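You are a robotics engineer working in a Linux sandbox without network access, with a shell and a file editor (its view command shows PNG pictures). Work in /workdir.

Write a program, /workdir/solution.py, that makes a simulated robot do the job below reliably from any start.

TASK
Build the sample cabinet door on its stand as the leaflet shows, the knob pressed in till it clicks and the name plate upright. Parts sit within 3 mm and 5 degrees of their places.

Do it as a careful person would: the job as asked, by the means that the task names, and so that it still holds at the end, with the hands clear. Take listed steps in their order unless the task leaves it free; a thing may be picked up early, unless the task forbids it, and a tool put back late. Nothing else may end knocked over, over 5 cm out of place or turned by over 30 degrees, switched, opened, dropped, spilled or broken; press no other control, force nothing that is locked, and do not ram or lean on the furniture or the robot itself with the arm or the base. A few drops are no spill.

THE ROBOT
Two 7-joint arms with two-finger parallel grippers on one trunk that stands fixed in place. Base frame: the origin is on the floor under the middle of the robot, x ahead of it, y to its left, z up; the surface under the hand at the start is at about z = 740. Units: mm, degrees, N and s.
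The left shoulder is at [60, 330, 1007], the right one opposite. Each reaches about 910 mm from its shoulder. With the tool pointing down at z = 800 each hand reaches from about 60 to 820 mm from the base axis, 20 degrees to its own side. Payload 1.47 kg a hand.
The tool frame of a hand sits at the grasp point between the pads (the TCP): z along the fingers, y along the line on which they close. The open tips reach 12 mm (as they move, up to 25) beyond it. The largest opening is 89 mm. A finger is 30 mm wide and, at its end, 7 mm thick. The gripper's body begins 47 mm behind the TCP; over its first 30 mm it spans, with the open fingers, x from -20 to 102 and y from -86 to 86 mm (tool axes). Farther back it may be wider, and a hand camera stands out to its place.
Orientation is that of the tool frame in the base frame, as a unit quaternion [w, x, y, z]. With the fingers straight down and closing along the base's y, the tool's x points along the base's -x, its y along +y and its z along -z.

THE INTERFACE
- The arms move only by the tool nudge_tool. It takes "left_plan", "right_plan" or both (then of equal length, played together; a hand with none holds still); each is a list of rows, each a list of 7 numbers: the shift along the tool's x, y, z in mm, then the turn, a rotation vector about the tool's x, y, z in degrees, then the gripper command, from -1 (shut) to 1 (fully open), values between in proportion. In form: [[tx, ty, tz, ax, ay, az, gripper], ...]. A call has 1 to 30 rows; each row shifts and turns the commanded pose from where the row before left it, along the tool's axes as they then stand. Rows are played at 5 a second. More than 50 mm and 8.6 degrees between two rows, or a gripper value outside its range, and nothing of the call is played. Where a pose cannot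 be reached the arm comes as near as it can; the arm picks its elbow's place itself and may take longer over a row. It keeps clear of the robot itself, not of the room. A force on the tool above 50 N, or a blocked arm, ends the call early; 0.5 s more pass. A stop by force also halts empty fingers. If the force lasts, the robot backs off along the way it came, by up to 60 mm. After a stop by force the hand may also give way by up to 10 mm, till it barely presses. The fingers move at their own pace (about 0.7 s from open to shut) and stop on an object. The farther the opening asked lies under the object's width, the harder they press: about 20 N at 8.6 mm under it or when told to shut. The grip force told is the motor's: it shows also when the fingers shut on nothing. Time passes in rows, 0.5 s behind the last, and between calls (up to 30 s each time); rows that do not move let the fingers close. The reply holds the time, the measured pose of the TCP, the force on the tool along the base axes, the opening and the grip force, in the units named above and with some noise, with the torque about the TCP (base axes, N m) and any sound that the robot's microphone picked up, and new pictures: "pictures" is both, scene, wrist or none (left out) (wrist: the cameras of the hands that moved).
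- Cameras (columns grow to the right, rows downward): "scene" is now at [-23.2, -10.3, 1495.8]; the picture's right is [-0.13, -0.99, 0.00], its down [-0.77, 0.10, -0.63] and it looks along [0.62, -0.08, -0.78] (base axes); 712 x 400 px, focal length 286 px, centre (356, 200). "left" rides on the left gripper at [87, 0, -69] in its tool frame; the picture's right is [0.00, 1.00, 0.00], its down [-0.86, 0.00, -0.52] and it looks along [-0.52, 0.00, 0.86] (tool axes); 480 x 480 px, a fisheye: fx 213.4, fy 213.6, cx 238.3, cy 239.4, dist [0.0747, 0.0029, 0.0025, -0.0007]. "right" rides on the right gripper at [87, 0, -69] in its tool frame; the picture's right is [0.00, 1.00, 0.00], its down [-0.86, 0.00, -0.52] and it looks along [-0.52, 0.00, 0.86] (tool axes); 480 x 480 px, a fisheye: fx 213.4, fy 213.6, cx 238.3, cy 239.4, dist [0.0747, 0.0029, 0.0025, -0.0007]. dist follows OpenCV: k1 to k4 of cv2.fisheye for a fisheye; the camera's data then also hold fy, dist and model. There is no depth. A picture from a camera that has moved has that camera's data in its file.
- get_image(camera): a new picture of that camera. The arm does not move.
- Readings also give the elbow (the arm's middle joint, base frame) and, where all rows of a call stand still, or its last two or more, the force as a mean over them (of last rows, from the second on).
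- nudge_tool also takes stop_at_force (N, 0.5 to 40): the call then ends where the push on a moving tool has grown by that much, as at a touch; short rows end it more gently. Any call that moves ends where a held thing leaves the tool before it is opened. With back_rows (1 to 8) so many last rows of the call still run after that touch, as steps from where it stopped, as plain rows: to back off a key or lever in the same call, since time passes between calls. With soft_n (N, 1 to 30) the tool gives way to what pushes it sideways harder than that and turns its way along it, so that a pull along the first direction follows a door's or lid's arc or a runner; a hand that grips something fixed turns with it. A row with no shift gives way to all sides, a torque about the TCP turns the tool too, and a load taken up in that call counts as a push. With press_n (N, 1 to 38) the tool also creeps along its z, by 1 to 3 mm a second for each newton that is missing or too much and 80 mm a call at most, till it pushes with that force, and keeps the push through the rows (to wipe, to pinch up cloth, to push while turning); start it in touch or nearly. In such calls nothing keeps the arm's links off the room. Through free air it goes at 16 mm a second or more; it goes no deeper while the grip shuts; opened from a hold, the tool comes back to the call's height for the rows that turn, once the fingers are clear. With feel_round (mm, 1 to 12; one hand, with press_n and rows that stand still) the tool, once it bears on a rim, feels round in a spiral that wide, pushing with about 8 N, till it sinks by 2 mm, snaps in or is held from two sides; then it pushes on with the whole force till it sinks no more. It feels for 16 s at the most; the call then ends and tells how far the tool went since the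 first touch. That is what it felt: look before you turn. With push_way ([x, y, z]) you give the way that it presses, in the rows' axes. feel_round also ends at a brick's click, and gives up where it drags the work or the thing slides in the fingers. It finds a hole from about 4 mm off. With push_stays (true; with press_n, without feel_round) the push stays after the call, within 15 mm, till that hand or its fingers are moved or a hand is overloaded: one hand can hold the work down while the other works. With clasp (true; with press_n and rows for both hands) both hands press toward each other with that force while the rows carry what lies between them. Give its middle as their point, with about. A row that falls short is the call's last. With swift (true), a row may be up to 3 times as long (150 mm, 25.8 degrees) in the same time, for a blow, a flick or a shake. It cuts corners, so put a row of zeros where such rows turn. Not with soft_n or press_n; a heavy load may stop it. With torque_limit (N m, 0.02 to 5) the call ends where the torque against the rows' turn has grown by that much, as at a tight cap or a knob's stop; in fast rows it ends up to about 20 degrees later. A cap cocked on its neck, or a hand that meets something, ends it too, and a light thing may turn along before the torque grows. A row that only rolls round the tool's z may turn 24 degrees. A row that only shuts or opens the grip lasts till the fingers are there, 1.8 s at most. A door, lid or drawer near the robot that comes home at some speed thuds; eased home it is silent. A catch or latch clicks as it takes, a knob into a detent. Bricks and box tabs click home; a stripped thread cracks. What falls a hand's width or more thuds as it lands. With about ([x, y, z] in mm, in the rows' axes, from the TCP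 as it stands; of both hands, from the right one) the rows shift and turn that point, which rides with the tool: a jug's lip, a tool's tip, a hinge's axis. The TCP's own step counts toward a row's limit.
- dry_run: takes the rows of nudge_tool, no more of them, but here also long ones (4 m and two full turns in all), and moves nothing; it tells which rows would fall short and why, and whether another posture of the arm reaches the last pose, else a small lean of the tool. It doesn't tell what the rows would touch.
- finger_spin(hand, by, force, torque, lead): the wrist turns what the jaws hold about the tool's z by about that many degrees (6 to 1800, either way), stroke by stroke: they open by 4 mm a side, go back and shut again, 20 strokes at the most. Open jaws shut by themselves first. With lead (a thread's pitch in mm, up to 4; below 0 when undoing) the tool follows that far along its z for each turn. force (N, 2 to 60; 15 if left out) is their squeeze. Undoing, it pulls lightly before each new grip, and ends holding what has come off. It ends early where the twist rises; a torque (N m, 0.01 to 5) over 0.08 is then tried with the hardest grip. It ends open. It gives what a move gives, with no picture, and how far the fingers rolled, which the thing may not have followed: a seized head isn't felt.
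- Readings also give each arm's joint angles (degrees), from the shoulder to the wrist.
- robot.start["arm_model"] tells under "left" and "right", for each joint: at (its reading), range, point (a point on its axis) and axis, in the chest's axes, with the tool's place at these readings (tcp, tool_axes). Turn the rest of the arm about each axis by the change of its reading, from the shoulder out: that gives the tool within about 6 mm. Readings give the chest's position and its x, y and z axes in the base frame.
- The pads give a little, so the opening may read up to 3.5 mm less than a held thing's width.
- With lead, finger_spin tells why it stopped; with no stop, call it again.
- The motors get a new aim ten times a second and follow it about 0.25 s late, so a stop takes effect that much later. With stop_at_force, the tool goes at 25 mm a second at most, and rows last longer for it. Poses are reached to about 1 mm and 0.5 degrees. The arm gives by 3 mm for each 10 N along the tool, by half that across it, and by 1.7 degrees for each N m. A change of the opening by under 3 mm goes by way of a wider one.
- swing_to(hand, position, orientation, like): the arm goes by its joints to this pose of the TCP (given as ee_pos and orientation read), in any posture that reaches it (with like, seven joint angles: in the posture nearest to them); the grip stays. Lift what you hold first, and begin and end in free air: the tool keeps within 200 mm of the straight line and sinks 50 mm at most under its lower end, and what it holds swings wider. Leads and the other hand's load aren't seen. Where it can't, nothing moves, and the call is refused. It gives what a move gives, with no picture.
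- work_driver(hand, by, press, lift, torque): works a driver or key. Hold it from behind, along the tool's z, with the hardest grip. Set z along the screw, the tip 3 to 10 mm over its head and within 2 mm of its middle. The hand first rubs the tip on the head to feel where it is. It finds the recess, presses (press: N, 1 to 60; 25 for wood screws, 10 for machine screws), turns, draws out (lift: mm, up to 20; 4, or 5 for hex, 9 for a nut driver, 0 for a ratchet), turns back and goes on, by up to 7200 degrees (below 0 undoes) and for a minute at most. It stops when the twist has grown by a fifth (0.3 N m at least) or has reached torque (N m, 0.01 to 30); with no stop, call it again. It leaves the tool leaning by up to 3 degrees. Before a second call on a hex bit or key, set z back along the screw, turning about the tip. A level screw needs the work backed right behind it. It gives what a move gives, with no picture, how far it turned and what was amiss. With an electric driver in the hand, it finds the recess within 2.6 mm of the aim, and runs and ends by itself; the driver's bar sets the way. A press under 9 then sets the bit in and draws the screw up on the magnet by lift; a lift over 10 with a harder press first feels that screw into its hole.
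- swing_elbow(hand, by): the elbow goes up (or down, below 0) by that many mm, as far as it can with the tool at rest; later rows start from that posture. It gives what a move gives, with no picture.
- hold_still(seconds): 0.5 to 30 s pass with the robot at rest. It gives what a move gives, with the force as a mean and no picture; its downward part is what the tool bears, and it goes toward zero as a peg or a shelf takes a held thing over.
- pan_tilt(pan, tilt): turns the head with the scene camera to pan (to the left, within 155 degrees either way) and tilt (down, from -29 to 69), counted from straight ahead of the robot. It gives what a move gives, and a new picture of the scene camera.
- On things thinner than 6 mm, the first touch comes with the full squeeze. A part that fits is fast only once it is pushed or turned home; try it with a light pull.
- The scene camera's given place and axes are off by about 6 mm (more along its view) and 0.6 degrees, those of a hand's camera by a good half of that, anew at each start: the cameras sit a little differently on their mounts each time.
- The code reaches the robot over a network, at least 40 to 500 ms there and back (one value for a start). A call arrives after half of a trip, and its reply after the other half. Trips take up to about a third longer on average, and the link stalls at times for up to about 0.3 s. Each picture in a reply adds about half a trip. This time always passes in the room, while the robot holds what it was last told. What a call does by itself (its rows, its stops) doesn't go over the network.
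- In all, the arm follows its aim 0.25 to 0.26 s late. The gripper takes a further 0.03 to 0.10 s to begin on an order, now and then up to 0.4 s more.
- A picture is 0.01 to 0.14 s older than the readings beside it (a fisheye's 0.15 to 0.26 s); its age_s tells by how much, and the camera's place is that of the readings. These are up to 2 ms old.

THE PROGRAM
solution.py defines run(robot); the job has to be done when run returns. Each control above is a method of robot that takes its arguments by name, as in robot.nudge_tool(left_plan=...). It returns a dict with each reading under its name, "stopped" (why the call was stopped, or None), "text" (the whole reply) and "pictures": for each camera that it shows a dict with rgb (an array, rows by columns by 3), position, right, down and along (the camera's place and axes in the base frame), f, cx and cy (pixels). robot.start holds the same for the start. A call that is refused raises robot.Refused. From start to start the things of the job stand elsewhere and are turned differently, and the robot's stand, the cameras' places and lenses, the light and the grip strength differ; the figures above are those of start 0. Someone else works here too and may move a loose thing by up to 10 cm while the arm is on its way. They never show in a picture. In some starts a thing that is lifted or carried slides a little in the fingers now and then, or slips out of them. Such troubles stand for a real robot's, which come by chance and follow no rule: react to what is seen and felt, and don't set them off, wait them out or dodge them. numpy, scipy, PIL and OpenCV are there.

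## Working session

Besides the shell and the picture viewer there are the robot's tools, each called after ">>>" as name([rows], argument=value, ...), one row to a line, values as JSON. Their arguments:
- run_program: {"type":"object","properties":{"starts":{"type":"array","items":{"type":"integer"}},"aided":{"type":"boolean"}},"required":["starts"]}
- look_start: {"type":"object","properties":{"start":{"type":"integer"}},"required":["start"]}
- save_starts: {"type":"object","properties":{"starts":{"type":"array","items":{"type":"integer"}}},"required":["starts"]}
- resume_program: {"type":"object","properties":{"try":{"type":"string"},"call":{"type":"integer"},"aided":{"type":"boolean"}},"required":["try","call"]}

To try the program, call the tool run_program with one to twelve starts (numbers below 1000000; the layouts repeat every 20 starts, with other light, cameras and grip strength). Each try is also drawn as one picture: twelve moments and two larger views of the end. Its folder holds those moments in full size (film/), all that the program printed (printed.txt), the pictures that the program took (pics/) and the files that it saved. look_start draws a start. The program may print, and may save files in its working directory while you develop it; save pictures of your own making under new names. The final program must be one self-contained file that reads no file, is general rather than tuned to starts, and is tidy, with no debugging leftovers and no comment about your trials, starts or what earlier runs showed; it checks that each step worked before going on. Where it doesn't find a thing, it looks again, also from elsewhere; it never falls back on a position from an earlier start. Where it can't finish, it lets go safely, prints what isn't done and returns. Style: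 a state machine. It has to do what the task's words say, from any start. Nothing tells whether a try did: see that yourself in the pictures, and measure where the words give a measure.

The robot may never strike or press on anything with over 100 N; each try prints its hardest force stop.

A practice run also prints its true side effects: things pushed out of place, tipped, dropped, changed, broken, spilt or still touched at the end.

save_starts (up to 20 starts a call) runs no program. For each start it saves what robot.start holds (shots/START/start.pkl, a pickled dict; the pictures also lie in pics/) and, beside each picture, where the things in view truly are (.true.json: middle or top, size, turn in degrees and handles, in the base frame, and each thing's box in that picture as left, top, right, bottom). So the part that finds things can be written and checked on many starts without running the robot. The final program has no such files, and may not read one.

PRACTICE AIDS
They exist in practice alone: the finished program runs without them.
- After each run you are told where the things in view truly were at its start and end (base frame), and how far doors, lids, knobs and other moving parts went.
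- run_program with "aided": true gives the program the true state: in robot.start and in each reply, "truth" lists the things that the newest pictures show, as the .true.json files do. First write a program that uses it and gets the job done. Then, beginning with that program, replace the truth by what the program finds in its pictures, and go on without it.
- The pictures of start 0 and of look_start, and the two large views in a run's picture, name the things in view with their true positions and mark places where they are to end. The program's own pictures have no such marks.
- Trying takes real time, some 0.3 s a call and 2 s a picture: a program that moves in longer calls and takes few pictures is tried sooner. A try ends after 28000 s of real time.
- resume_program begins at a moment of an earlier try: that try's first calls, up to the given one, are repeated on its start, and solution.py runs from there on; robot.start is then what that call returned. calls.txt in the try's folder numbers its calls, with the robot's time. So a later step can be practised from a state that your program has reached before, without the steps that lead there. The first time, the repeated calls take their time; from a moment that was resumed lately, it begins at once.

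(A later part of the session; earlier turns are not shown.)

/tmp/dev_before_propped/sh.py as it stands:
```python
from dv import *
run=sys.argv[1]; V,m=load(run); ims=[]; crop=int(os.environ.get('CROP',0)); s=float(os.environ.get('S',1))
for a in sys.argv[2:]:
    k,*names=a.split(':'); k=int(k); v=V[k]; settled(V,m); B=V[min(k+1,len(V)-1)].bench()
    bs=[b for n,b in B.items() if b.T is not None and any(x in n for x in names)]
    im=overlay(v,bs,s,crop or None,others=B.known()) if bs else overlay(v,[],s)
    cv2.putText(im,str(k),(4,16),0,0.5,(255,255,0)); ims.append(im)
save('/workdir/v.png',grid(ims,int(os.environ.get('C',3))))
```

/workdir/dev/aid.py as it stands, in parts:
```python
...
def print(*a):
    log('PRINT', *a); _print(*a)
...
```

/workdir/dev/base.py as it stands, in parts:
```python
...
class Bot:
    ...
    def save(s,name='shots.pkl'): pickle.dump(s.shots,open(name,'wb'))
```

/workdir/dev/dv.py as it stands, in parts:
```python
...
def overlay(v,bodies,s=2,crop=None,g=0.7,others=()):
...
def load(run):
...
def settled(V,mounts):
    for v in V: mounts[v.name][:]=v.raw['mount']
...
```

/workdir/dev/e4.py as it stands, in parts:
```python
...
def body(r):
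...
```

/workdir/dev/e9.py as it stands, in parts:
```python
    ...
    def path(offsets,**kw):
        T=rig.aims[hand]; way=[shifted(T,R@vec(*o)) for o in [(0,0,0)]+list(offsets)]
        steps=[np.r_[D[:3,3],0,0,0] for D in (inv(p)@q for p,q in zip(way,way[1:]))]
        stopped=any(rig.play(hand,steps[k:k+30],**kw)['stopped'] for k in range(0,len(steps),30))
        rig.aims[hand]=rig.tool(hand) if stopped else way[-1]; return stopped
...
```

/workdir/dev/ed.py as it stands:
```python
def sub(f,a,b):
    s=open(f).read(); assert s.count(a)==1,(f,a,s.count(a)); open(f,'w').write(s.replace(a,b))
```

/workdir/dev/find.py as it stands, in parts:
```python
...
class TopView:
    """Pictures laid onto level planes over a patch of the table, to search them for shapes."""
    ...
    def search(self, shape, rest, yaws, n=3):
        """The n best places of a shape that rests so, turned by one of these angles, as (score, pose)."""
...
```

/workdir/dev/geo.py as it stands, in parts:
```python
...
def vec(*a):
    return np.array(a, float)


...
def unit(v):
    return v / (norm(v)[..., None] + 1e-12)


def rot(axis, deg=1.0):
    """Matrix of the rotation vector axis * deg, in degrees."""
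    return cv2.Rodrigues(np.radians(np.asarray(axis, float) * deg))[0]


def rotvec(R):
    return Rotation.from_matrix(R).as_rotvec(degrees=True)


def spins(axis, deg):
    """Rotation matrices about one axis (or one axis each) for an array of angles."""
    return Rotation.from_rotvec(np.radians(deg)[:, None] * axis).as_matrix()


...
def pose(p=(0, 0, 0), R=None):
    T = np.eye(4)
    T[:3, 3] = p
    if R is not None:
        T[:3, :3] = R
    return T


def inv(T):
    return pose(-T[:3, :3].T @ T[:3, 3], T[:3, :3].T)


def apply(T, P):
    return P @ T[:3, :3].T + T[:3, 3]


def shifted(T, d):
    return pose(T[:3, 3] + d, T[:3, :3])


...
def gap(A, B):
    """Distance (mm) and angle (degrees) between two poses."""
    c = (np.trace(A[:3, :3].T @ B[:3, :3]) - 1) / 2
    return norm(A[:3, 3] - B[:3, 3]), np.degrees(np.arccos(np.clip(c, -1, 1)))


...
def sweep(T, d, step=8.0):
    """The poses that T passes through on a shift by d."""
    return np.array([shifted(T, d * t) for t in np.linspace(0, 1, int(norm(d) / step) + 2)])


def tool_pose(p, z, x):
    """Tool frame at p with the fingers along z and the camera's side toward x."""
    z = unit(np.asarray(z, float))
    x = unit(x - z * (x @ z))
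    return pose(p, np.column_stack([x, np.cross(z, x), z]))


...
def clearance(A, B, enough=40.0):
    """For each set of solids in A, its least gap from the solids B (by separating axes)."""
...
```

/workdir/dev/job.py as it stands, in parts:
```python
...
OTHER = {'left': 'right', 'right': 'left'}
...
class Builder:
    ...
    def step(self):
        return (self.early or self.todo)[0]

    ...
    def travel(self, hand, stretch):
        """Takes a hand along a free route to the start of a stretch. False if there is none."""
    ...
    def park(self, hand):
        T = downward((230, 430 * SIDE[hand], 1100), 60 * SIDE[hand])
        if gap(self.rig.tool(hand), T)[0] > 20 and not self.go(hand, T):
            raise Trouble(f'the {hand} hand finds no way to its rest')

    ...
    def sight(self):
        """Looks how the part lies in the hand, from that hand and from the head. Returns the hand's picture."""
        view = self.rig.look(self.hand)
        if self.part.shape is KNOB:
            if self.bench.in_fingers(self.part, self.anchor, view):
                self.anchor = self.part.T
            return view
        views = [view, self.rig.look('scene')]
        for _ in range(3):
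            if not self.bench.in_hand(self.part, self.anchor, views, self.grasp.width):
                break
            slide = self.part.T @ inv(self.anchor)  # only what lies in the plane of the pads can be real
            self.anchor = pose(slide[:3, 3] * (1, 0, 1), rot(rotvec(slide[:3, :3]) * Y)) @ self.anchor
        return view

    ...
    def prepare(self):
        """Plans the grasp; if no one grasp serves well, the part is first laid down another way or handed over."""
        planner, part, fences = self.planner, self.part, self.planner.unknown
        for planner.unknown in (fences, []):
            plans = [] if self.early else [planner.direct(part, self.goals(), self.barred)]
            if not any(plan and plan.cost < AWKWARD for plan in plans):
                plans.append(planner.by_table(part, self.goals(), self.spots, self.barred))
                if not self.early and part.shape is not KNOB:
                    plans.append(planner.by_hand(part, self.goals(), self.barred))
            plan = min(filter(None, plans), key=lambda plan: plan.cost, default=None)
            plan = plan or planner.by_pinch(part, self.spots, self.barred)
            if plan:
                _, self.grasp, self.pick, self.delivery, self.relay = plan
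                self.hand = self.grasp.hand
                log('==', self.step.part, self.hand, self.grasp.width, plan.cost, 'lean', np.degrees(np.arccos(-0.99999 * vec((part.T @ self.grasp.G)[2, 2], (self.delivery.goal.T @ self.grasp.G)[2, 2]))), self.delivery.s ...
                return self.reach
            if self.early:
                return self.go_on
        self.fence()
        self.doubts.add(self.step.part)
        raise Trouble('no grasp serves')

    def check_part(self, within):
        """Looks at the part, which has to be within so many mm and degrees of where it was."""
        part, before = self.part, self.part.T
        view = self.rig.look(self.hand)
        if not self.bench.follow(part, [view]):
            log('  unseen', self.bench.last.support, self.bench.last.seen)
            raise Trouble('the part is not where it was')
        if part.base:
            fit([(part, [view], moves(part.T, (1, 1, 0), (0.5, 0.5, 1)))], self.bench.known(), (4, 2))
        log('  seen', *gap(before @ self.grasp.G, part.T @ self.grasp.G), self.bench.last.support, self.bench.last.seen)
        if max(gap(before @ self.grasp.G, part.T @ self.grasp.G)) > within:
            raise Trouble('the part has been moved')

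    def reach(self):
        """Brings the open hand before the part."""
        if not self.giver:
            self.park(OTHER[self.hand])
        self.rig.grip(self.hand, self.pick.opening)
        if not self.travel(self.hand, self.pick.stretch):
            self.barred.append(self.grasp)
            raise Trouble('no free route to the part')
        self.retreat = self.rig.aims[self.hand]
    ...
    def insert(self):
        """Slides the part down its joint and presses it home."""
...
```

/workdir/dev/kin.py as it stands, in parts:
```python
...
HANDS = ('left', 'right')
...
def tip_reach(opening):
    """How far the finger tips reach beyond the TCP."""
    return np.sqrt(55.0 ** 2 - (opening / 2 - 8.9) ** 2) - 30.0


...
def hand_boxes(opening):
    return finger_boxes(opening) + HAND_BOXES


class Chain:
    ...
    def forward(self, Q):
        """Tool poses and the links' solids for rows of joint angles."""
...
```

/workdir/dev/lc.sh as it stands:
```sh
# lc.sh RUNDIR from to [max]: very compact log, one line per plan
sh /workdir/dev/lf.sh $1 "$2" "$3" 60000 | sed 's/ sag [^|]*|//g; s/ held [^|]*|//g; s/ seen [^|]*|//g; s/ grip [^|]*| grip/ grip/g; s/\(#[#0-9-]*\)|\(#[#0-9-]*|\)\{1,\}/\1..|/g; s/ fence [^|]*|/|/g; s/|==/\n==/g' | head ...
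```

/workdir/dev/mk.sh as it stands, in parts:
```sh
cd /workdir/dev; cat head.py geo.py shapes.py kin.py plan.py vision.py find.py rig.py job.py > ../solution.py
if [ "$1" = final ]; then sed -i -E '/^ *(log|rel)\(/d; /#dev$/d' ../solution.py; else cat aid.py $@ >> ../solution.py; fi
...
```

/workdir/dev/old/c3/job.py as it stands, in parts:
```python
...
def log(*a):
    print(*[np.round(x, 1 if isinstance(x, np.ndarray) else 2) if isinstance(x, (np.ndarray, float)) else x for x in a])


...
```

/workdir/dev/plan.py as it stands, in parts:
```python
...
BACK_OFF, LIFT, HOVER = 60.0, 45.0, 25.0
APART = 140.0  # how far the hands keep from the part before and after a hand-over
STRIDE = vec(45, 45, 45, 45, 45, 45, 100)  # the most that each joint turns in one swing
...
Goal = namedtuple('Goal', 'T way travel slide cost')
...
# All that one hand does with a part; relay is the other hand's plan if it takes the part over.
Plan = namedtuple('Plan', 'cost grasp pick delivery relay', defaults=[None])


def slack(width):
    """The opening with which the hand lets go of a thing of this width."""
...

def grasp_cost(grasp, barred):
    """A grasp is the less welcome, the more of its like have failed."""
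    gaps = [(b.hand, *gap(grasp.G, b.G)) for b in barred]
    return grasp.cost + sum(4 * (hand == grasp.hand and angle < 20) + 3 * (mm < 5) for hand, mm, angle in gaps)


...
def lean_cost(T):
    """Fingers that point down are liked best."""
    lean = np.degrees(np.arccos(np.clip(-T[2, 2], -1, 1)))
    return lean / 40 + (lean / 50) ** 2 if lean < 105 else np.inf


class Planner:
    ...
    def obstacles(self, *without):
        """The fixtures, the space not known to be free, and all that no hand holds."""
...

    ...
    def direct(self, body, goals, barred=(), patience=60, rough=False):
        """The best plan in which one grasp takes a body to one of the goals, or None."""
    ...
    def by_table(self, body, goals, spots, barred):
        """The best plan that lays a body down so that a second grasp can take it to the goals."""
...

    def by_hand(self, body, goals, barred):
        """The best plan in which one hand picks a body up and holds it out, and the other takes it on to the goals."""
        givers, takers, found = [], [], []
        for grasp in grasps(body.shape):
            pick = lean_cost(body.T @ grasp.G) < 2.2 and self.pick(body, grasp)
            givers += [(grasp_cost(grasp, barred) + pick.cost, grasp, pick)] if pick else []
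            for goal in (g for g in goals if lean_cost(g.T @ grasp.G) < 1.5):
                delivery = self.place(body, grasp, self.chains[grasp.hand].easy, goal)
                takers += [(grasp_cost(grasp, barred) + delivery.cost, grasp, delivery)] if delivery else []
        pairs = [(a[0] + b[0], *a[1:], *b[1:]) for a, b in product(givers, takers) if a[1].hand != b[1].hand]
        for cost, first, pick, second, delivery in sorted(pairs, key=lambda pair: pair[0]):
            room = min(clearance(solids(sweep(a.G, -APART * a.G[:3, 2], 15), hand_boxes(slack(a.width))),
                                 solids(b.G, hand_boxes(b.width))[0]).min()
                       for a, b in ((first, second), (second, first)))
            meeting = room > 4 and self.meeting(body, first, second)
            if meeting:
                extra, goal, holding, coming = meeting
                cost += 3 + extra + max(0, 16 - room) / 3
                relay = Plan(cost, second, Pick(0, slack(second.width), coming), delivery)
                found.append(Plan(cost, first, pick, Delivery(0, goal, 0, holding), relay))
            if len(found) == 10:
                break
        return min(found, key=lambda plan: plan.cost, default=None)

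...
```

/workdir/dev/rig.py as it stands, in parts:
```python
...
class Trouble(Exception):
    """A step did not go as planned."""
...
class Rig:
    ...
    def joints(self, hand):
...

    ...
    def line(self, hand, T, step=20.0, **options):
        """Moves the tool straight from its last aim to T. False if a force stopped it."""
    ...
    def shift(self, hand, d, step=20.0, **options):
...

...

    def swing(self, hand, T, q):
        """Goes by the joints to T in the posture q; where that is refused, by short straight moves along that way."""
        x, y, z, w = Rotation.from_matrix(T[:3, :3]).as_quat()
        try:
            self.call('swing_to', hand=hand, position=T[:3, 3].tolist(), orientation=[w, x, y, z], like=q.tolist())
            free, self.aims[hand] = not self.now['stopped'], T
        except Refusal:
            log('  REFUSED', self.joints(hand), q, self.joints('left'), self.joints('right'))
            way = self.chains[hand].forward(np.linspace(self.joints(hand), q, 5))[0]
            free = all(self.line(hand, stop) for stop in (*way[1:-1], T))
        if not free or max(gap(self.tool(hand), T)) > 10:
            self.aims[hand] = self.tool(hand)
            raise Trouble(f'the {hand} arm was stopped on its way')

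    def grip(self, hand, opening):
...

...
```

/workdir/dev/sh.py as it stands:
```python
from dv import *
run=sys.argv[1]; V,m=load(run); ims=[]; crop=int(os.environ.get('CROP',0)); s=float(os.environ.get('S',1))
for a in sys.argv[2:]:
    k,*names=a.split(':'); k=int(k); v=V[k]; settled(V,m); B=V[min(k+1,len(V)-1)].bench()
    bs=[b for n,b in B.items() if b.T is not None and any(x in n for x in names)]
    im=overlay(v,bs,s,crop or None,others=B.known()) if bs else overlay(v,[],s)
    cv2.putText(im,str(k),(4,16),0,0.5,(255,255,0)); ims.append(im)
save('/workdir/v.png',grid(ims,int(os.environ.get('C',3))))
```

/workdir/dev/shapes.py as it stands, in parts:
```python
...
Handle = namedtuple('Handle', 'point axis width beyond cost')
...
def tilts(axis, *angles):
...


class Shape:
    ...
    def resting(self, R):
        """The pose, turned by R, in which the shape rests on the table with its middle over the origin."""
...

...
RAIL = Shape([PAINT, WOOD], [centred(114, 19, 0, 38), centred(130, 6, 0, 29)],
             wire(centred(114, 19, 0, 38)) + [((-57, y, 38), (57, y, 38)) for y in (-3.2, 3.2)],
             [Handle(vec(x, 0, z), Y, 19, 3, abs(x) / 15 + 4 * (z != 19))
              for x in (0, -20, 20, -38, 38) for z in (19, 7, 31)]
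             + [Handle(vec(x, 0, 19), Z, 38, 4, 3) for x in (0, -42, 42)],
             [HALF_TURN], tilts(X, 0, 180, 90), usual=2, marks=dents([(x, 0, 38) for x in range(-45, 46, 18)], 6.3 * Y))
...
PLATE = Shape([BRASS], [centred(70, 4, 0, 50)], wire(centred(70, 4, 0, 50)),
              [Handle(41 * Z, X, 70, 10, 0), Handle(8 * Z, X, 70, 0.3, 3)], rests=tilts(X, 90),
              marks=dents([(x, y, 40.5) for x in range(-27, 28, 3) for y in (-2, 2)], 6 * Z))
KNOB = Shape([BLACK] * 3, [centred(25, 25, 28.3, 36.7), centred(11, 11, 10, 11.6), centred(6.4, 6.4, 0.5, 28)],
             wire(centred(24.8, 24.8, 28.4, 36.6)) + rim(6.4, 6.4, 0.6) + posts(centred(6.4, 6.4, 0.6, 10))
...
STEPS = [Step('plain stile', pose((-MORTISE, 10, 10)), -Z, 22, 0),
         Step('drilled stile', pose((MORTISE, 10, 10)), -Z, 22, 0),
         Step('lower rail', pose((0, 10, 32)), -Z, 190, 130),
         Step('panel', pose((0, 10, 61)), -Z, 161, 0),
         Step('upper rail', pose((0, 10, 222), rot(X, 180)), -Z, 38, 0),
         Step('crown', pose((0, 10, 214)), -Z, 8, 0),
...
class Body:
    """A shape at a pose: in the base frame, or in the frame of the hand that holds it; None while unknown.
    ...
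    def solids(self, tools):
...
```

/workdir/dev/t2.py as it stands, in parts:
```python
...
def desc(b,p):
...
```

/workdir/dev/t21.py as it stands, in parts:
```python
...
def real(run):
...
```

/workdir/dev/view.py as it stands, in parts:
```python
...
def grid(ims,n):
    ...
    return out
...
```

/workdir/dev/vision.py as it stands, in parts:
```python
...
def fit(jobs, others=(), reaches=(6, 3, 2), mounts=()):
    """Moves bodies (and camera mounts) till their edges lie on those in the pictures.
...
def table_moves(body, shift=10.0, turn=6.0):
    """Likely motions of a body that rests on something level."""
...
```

View /workdir/runs/043_start121/film.png

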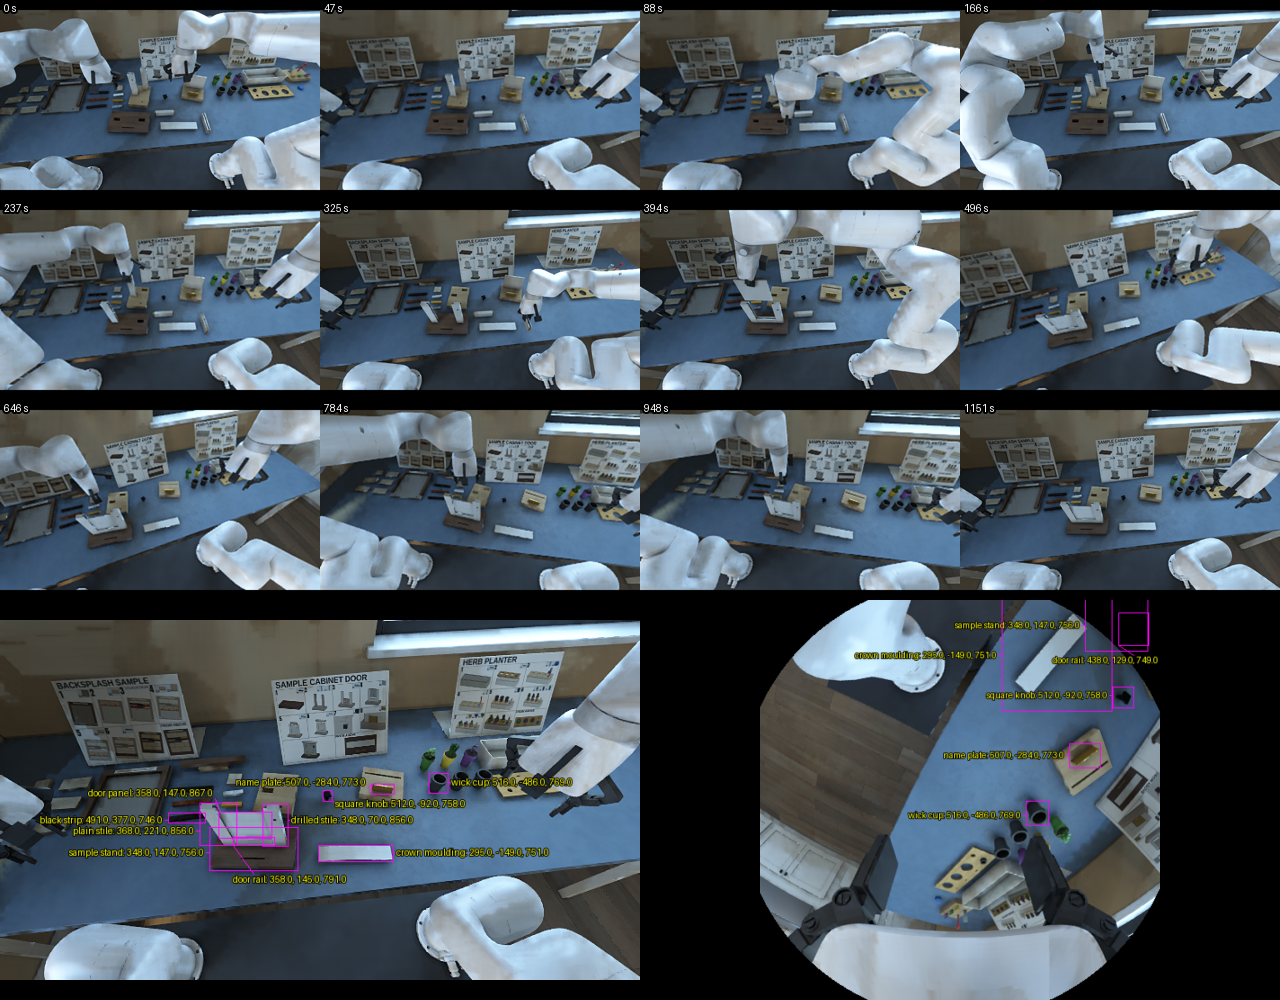

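```bash
cd /workdir/dev; export OMP_NUM_THREADS=1; mkdir -p old/v043; cp head.py geo.py shapes.py kin.py plan.py vision.py find.py rig.py job.py old/v043/; cat ed.py; cat > /tmp/p1.py <<'E'
import sys; sys.path.insert(0,'/workdir/dev')
from ed import sub
sub('shapes.py', """              [Handle(41 * Z, X, 70, 10, 0), Handle(8 * Z, X, 70, 0.3, 3)], rests=tilts(X, 90),
""", """              [Handle(41 * Z, X, 70, 10, 0), Handle(8 * Z, X, 70, 0.3, 3)]
              + [Handle(vec(x, 0, 8), Y, 4, 6, 6) for x in (-24, 24)], rests=tilts(X, 90),
""")
sub('job.py', """            slide = self.part.T @ inv(self.anchor)  # only what lies in the plane of the pads can be real
            self.anchor = pose(slide[:3, 3] * (1, 0, 1), rot(rotvec(slide[:3, :3]) * Y)) @ self.anchor
""", """            slide = self.part.T @ inv(self.anchor)  # only a turn in the plane of the pads can be real
            self.anchor = pose(slide[:3, 3], rot(rotvec(slide[:3, :3]) * Y)) @ self.anchor
""")
sub('rig.py', '''    def swing(self, hand, T, q):
        """Goes by the joints to T in the posture q; where that is refused, by short straight moves along that way."""
''', '''    def swing(self, hand, T, q, halvings=2):
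        """Goes by the joints to T in the posture q; where that is refused, in shorter swings or else straight."""
''')
sub('rig.py', """        except Refusal:
            log('  REFUSED', self.joints(hand), q, self.joints('left'), self.joints('right'))
            way = self.chains[hand].forward(np.linspace(self.joints(hand), q, 5))[0]
            free = all(self.line(hand, stop) for stop in (*way[1:-1], T))
""", """        except Refusal:
            log('  REFUSED', self.joints(hand), q, self.joints('left'), self.joints('right'), halvings, traceback.format_exc().splitlines()[-1])
            if halvings:
                middle = (self.joints(hand) + q) / 2
                self.swing(hand, self.chains[hand].forward(middle)[0][0], middle, halvings - 1)
                return self.swing(hand, T, q, halvings - 1)
            free = self.line(hand, T)
""")
sub('plan.py', """Plan = namedtuple('Plan', 'cost grasp pick delivery relay', defaults=[None])
""", """Plan = namedtuple('Plan', 'cost grasp pick delivery relay', defaults=[None])
# A push along the table: the hand, its stretch, the tool's pose behind the part, and the way and length of the push.
Push = namedtuple('Push', 'cost hand stretch T way length')
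""")
sub('plan.py', """APART = 140.0""", """RUN_UP = 8.0  # how far behind a part the fingers begin a push
APART = 140.0""")
sub('plan.py', '''    def by_hand(self, body, goals, barred):
''', '''    def by_push(self, body):
        """The best push with shut fingers that takes a body along one of its own axes to a roomier place, or None."""
        others, boxes, found = self.obstacles(body), hand_boxes(0), []
        P = apply(body.T, body.shape.corners) - body.middle
        axes = [unit(axis * (1, 1, 0)) for axis in body.T[:3, :3].T if abs(axis[2]) < 0.8]
        for axis, turn, length in product(axes, (0, -12, 12, 168, 180, 192), range(40, 241, 40)):
            way = rot(Z, turn) @ axis
            room = clearance(solids(sweep(body.T, length * way), body.shape.boxes), others[1:])
            if room.min() < min(room[0], 0) - 2 or room[-1] < room[0] + 8:
                continue
            for yaw, lean in product(range(0, 360, 90), (0, -15, 15)):
                tips = body.middle + way * ((P @ way).min() - 15 - RUN_UP) + Z * (P[:, 2].min() + 2.5 + abs(lean) / 4)
                T = tool_pose(tips, rot(way, lean) @ -Z, rot(Z, yaw) @ way) @ pose(-tip_reach(0) * Z)
                end, out = shifted(T, (length + RUN_UP) * way), -BACK_OFF * T[:3, 2]
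                passed = np.vstack([sweep(T, out), sweep(T, (length + RUN_UP) * way), sweep(end, out)])
                free = clearance(solids(passed, boxes), others[1:], 10.0).min()
                for hand in HANDS if free >= 1.5 else ():
                    stretch = self.stretch(hand, [shifted(T, out), T, end], others, self.chains[hand].easy)
                    cost = stretch and stretch.cost + lean_cost(T) + length / 50 - (room[-1] + free) / 4
                    found += [Push(cost, hand, stretch, T, way, length)] if stretch else []
        return min(found, key=lambda push: push.cost, default=None)

    def by_hand(self, body, goals, barred):
''')
sub('job.py', """        self.doubts.add(self.step.part)
        raise Trouble('no grasp serves')
""", '''        self.doubts.add(self.step.part)
        return self.shove

    def shove(self):
        """Pushes a loose part that no hand can get round to a place with more room."""
        rig, part = self.rig, self.part
        push = self.troubles and not part.base and self.planner.by_push(part)
        if not push:
            raise Trouble('no grasp serves')
        log('== push', self.step.part, push.hand, push.way, push.length, push.cost)
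        hand = self.hand = push.hand
        self.park(OTHER[hand])
        rig.grip(hand, 0)
        if not self.travel(hand, push.stretch):
            raise Trouble('no free route to the part')
        if rig.line(hand, push.T, 4, stop_at_force=4):
            rig.shift(hand, (push.length + RUN_UP) * push.way, 4, stop_at_force=4)
            part.T = shifted(part.T, push.way * max(0, gap(rig.aims[hand], push.T)[0] - RUN_UP))
            log('  pushed', gap(rig.aims[hand], push.T)[0], rig.now[hand + '_contact_force'])
            rig.shift(hand, -RUN_UP / 2 * push.way, stop_at_force=4)
        rig.shift(hand, -BACK_OFF * push.T[:3, 2], 10)
        self.troubles += 1
        return self.choose
''')
E
python3 /tmp/p1.py; sh mk.sh; cat > t42.py <<'E'
from t21 import *
def late(run,k=-1):
    B0,P,spots=real(run); V,m=load(run); settled(V,m)
    B=V[k].bench(); P.bench=B
    return B,P,spots,V
def goals(B,name):
    S=B['stand'].T; st=next(s for s in STEPS if s.part==name)
    return [Goal(S@st.seat@u,S[:3,:3]@st.way,st.travel,st.slide,0) for u in B[name].shape.turns]
if __name__=='__main__':
    B,P,spots,V=late('43.121',66); b=B['upper rail']; print(b.middle,b.T[:3,:3]); t=time.time()
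    p=P.by_push(b); print(p and (p.cost,p.hand,p.way,p.length,p.T),time.time()-t)
    if p:
        b.T=shifted(b.T,p.way*p.length); G=goals(B,'upper rail')
        for f in (lambda:P.direct(b,G),lambda:P.by_table(b,G,spots,[]),lambda:P.by_hand(b,G,[])):
            t=time.time(); q=f(); print(q and desc(b,q),time.time()-t)
    for k in (105,115):
        B,P,spots,V=late('43.128',k); b=B['name plate']; print(b.middle,b.T[:3,:3]); G=goals(B,'name plate')
        for f in (lambda:P.direct(b,G),lambda:P.by_table(b,G,spots,[]),lambda:P.by_hand(b,G,[])):
            t=time.time(); q=f(); print(q and desc(b,q),time.time()-t)
E
python3 t42.py
```

```text
def sub(f,a,b):
    s=open(f).read(); assert s.count(a)==1,(f,a,s.count(a)); open(f,'w').write(s.replace(a,b))
[438.24 127.99 749.5 ] [[-0.27  0.   -0.96]
 [-0.96 -0.    0.27]
 [ 0.    1.    0.  ]]
None 0.09069323539733887
[ 333.26 -209.55  774.53] [[ 0.01 -1.    0.08]
 [ 0.   -0.08 -1.  ]
 [ 1.    0.01  0.  ]]
None 1.575692892074585
None 0.7815039157867432
r4/30 19.0 l15/54 12.629939317703247
[315.1  -49.17 775.02] [[ 0.01 -0.76 -0.65]
 [-0.01  0.65 -0.76]
 [ 1.    0.01  0.  ]]
None 1.7626993656158447
None 0.7830173969268799
l4/30 18.2 l25/59 12.058909177780151
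```

```bash
cd /workdir/dev; export OMP_NUM_THREADS=1; cat > t43.py <<'E'
from t42 import *
def plan_view(B,P,extra=(),name='/workdir/v.png'):
    im=np.full((700,1100,3),255,np.uint8)
    def draw(s,c):
        C=s[0]+(np.array(list(product((-1,1),repeat=3)))*s[4])@s[1:4]
        uv=np.c_[500-C[:,1],850-C[:,0]].astype(np.int32); cv2.polylines(im,[cv2.convexHull(uv)],True,c,1)
    for s in P.obstacles()[1:]: draw(s,(0,0,0))
    for s in extra: draw(s,(255,0,0))
    save(name,im)
if __name__=='__main__':
    B,P,spots,V=late('43.121',66); b=B['upper rail']; plan_view(B,P,b.solids({}))
    others=P.obstacles(b)
    for turn in (0,-12,12,168,180,192):
        way=rot(Z,turn)@b.T[:3,0]; print(turn,way,clearance(solids(sweep(b.T,240*way,20),b.shape.boxes),others[1:]).round())
E
python3 t43.py
```

```text
0 [-0.27 -0.96  0.  ] [ -1.  -4.  -6.  -9. -10. -10. -10. -10. -10.  -8.   4.  22.  25.  22.]
-12 [-0.46 -0.89  0.  ] [ -1.  -7. -14. -19. -19. -19. -19. -19. -19. -16.  -6.  -4. -11. -16.]
12 [-0.06 -1.    0.  ] [ -1.   0.   0.  -3.  -5.  -8. -11. -12.   2.  22.  32.  40.  40.]
168 [0.46 0.89 0.  ] [ -1.   3.  -1.  -5.  -9.  -9.  11.  17.  -1. -13. -19. -19. -19.]
180 [0.27 0.96 0.  ] [ -1.   2.   4.   7.   7.   7.   7.  16.  -1. -14. -19. -19. -19. -19.]
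192 [0.06 1.   0.  ] [ -1.  -2.  -4.  -5.  -6.  -8.  -9. -10. -14. -19. -19. -19. -19.]
```

View /workdir/v.png

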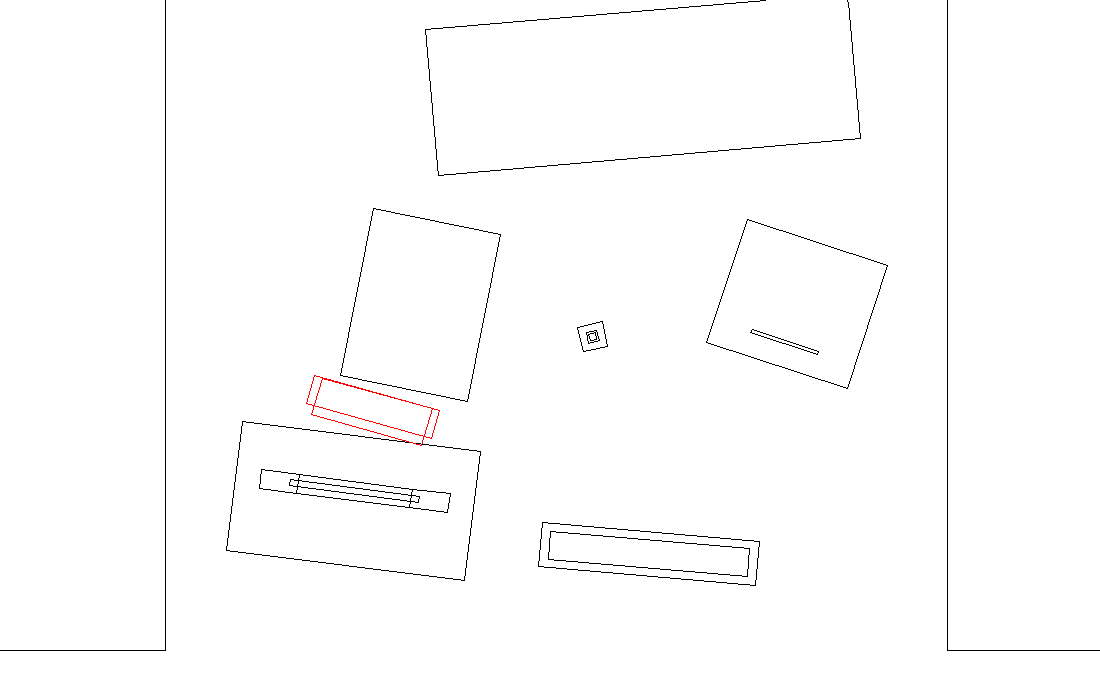

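```bash
cd /workdir/dev; export OMP_NUM_THREADS=1; cat > /tmp/p2.py <<'E'
import sys; sys.path.insert(0,'/workdir/dev')
s=open('plan.py').read()
a=s.index("    def by_push(self, body):"); b=s.index("    def by_hand(self")
s=s[:a]+'''    def by_push(self, body):
        """The best push with shut fingers that takes a body along the table to a roomier place, or None."""
        others, found = self.obstacles(body), []
        P = apply(body.T, body.shape.corners) - body.middle
        for (gain, way, length), yaw, lean in product(ways_out(body, others[1:]), range(0, 360, 90), (0, -15, 15)):
            tips = body.middle + way * ((P @ way).min() - 15 - RUN_UP) + Z * (P[:, 2].min() + 2.5 + abs(lean) / 4)
            T = tool_pose(tips, rot(way, lean) @ -Z, rot(Z, yaw) @ way) @ pose(-tip_reach(0) * Z)
            ahead, out = (length + RUN_UP) * way, -BACK_OFF * T[:3, 2]
            passed = np.vstack([sweep(T, out), sweep(T, ahead), sweep(shifted(T, ahead), out)])
            room = clearance(solids(passed, hand_boxes(0)), others[1:], 10.0).min()
            for hand in HANDS if room >= 1.5 else ():
                stretch = self.stretch(hand, [shifted(T, out), T, shifted(T, ahead)], others, self.chains[hand].easy)
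                if stretch:
                    found.append(Push(stretch.cost + lean_cost(T) - (gain + room) / 4, hand, stretch, T, way, length))
        return min(found, key=lambda push: push.cost, default=None)

'''+s[b:]
s=s.replace('''def grasp_cost(grasp, barred):''','''def ways_out(body, others):
    """The best straight slides that give a body more room, as gain, way and length. Square pushes are liked best."""
    found = []
    for way in spins(Z, np.arange(0, 360, 3)) @ X:
        room = clearance(solids(sweep(body.T, 240 * way), body.shape.boxes), others)
        lengths, askew = np.linspace(0, 240, len(room)), 1 - np.abs(way @ body.T[:3, :3]).max()
        gain = (room - room[0] - lengths / 12) * (np.minimum.accumulate(room) > min(room[0], 0) - 4)
        if gain.max() > 4:
            found.append((gain.max() - 100 * askew + room[:gain.argmax()].min(), way, lengths[gain.argmax()]))
    return sorted(found, key=lambda slide: -slide[0])[:24]


def grasp_cost(grasp, barred):''')
open('plan.py','w').write(s)
E
python3 /tmp/p2.py; sed -i 's/for k in (105,115):/for k in ():/' t42.py; python3 t42.py; sh lc.sh 043_start124 '== upper rail' '== crown' 2500
```

```text
[438.24 127.99 749.5 ] [[-0.27  0.   -0.96]
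 [-0.96 -0.    0.27]
 [ 0.    1.    0.  ]]
(np.float64(-2.4316467526076893), 'left', array([-0.16, -0.99,  0.  ]), np.float64(216.7741935483871), array([[  0.95,  -0.16,  -0.26, 458.33],
       [ -0.15,  -0.99,   0.04, 214.63],
       [ -0.26,   0.  ,  -0.97, 769.7 ],
       [  0.  ,   0.  ,   0.  ,   1.  ]])) 0.3284947872161865
None 1.9106390476226807
None 5.641272783279419
r38/54 12.2 l0/49 12.2794668674469
== upper rail left 19 12.35 lean [30. 30.] 0.0 38|#57| unseen 0.18 82.48|PRINT upper rail: the part is not where it was|#58-#63|  leaning ((0.55), (25.26)) ((0.83), (71.54))| marks [-0.3 0. 0. -0.3]|survey| marks [0. 0. 0. 0.]
== upper rail left 38 15.24 lean [46.7 49.9] 0 0|#64| touch [-0.4, 0.2, 1.3] [-3.2 -0.6 4.1]|PRINT upper rail: the fingers met something|#65-#71|  leaning ((0.53), (33.29)) ((0.74), (83.01))| marks [-0.6 0. 0. -0.6]|survey| marks [0. 0. 0. 0.]
== upper rail left 38 27.31 lean [33.7 48.6] 0 0|#72| touch [1.4, 0.1, 0.1] [-5.6 -1. 10.7]|PRINT upper rail: the fingers met something|#73-#79|  leaning ((0.74), (245.92)) ((0.75), (254.41))| marks [35.8 0. 0. 35.8]|survey|#80-#83| marks [33.6 0. 0. 33.6]
== upper rail left 19 18.26 lean [0.3 90. ] 0 0|#84..| grip 19.1 22.8|#86-#87..| grip 19.3 22.5|#92-#93..| door [0. 0.] -0.01 0.72 228.84|#96-#97| door [0. 0.1] -0.12 0.71 219.58| p on [-0.2 0.1 -0.4] [0.4, 0.3, -0.5]| pressed [0.2 2.9 -0.7] [0.6, 0.2, 11.4]|#98| sits 0.67 0.86 0.87 80.33|
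```

```bash
cd /workdir/dev; export OMP_NUM_THREADS=1; S=1 C=3 python3 sh.py 43.124 57:upper 59:upper 61:upper 63:upper 64:upper 72:upper; python3 - <<'E'
from dv import *
V,m=load('43.124')
for k in (10,56,57,58,60,64,72,80):
    B=V[k].bench(); b=B['upper rail']
    print(k,V[k].name,V[k].tag,b.T is not None and b.middle, b.T is not None and b.T[2,:3], B['stand'].middle,[(t.get('middle') or t.get('top'),t.get('turn'),t['tilt']) for t in V[k].truth if 'rail' in t['name']])
E
```

```text
10 right survey/close_ups False False [ 531.28 -161.49  756.  ] []
56 right verify [891.49 366.05 759.  ] [ 0.  0. -1.] [ 530.48 -161.15  756.  ] []
57 left reach/check_part [891.49 366.05 759.  ] [ 0.  0. -1.] [ 530.48 -161.15  756.  ] []
58 scene survey/overview False False [ 530.48 -161.15  756.  ] []
60 left survey/overview False False [ 530.48 -161.15  756.  ] []
64 left reach/check_part [777.43 556.85 770.49] [-0.17  0.66 -0.73] [ 530.48 -161.15  756.  ] []
72 left reach/check_part [850.65 502.91 760.24] [ 0.05 -0.83 -0.55] [ 530.48 -161.15  756.  ] []
80 left examine/close_ups [420.49  72.71 759.  ] [0. 0. 1.] [ 530.48 -161.15  756.  ] []
```

View /workdir/v.png

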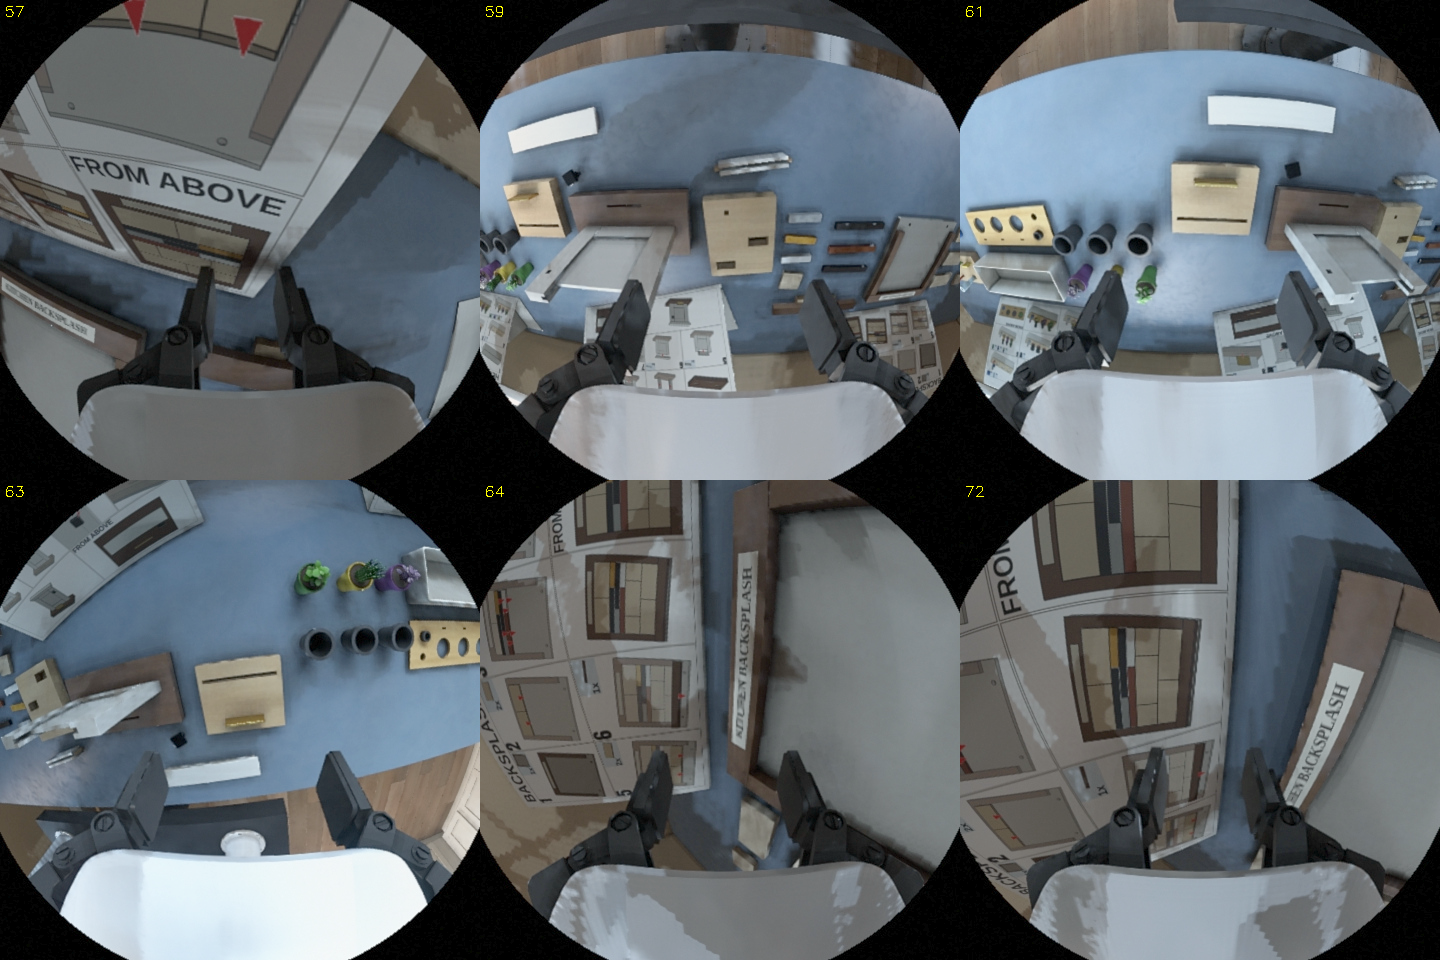

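```bash
cd /workdir/dev; export OMP_NUM_THREADS=1; nproc; cat > t44.py <<'E'
from dv import *
run=sys.argv[1]
V,m=load(run); n=next(k for k,v in enumerate(V) if 'survey' not in v.tag); settled(V[:n+3],m); B=V[n].bench(); first=V[:n]
print(n,{k:b.middle.round() for k,b in B.items() if not b.base})
others=[B[k] for k in B if 'rail' not in k and k!='knob']
top=TopView(first,(150,900),(-720,480),2.5,others,0)
shape=RAIL; steps = int(360 / min(15, np.degrees(1.5 * top.cell / shape.radius))) + 2
for R in shape.rests[:2]:
    for score,T in top.search(shape,shape.resting(R),np.linspace(0,360,steps),6):
        body=Body(shape,T); fit([(body, top.views, table_moves(body))], others, (7, 4, 2))
        print(round(score,2),T[:3,3].round(),round(body.support,2),round(body.evidence),[round(clearance(body.solids({})[None], b.solids({}))[0]) for b in others if not b.base])
save('/workdir/v.png',grid([cv2.resize(overlay(v,[B['lower rail'],B['upper rail'],B['stile holder']],1),(360,360)) for v in first],4))
E
python3 t44.py 43.124; sh lc.sh 043_start124 'survey' '== panel' 1500
```

```text
1
13 {'stand': array([ 531., -162.,  756.]), 'stile holder': array([565.,  58., 755.]), 'panel holder': array([ 491., -398.,  754.]), 'leaflet': array([ 824., -157.,  876.]), 'crown': array([ 336., -300.,  752.]), 'lower rail': array([ 409., -131.,  759.]), 'upper rail': array([891., 366., 759.]), 'knob': array([ 428., -262.,  758.])}
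0.51 [878. 355. 740.] 0.55 20 [40, 40, 40, 40, 40]
0.49 [865. 352. 740.] 0.5 15 [40, 40, 40, 40, 40]
0.46 [422.  72. 740.] 0.68 425 [40, 40, 40, 40, 40]
0.44 [418.  82. 740.] 0.67 413 [40, 40, 40, 40, 40]
0.42 [ 410. -130.  740.] 0.47 129 [40, 40, 40, 40, 37]
0.42 [845. 348. 740.] 0.38 -3 [40, 40, 40, 40, 40]
0.6 [ 410. -130.  778.] 0.7 354 [40, 40, 40, 40, 37]
0.45 [875. 355. 778.] 0.54 15 [40, 40, 40, 40, 40]
0.44 [865. 352. 778.] 0.5 12 [40, 40, 40, 40, 40]
0.39 [835. 452. 778.] 0.34 -4 [40, 40, 40, 40, 40]
0.39 [858. 460. 778.] 0.4 1 [40, 40, 40, 40, 40]
0.38 [845. 348. 778.] 0.36 -5 [40, 40, 40, 40, 40]
survey|foresee lower rail None|foresee upper rail 12.36|foresee crown 5.55|#13-#14|foresee knob 11.85
== plain stile left 19 6.89 lean [30. 30.] 0.0 22|#15..| grip 18.8 22.6|#17-#18..| door [-0.6 0.7] 0.04 0.83 173.25|#21-#22| door [0.3 -0.1] -0.16 0.84 176.06| p on [-0.1 -0.9 0.7] [0.5, -0.5, 0.2]| pressed [2.7 0.7 -1.1] [-0.7, 1.0, 9.9]|#23| sits 1.64 0.32 0.9 57.55
== drilled stile right 19 7.92 lean [15. 15.] 0.0 22|#24..| grip 18.8 22.8|#26-#27..| door [-0.2 -1. ] 0.08 0.78 321.71|#30-#31| door [-0.3 0.3] 0.07 0.78 316.07| p on [-0.5 0.8 0.2] [0.3, -0.7, -0.7]| pressed [-0.7 2.4 0. ] [-1.4, -1.1, 11.6]|#32| sits 1.53 0.53 0.74 79.39
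== lower rail left 19 23.06 lean [15. 75.] 0 0|#33..| grip 19.3 23.1|#35-#36..| grip 19.2 23.0|#41-#42..| door [0.9 -0.2] -0.11 0.76 168.81|#45-#46| door [-0.3 -0.1] 0.09 0.79 179.66| p on [-0.8 0.6 99.1] [0.7, 0.4, 0.9]| on [-0.9 -0.5 96.2] [0.2, 0.6, 0.3]| ! nudge_tool 431.3 {'heard': 'thud'}|#47| sits 1.37 0.08 0.94 119.1|
```

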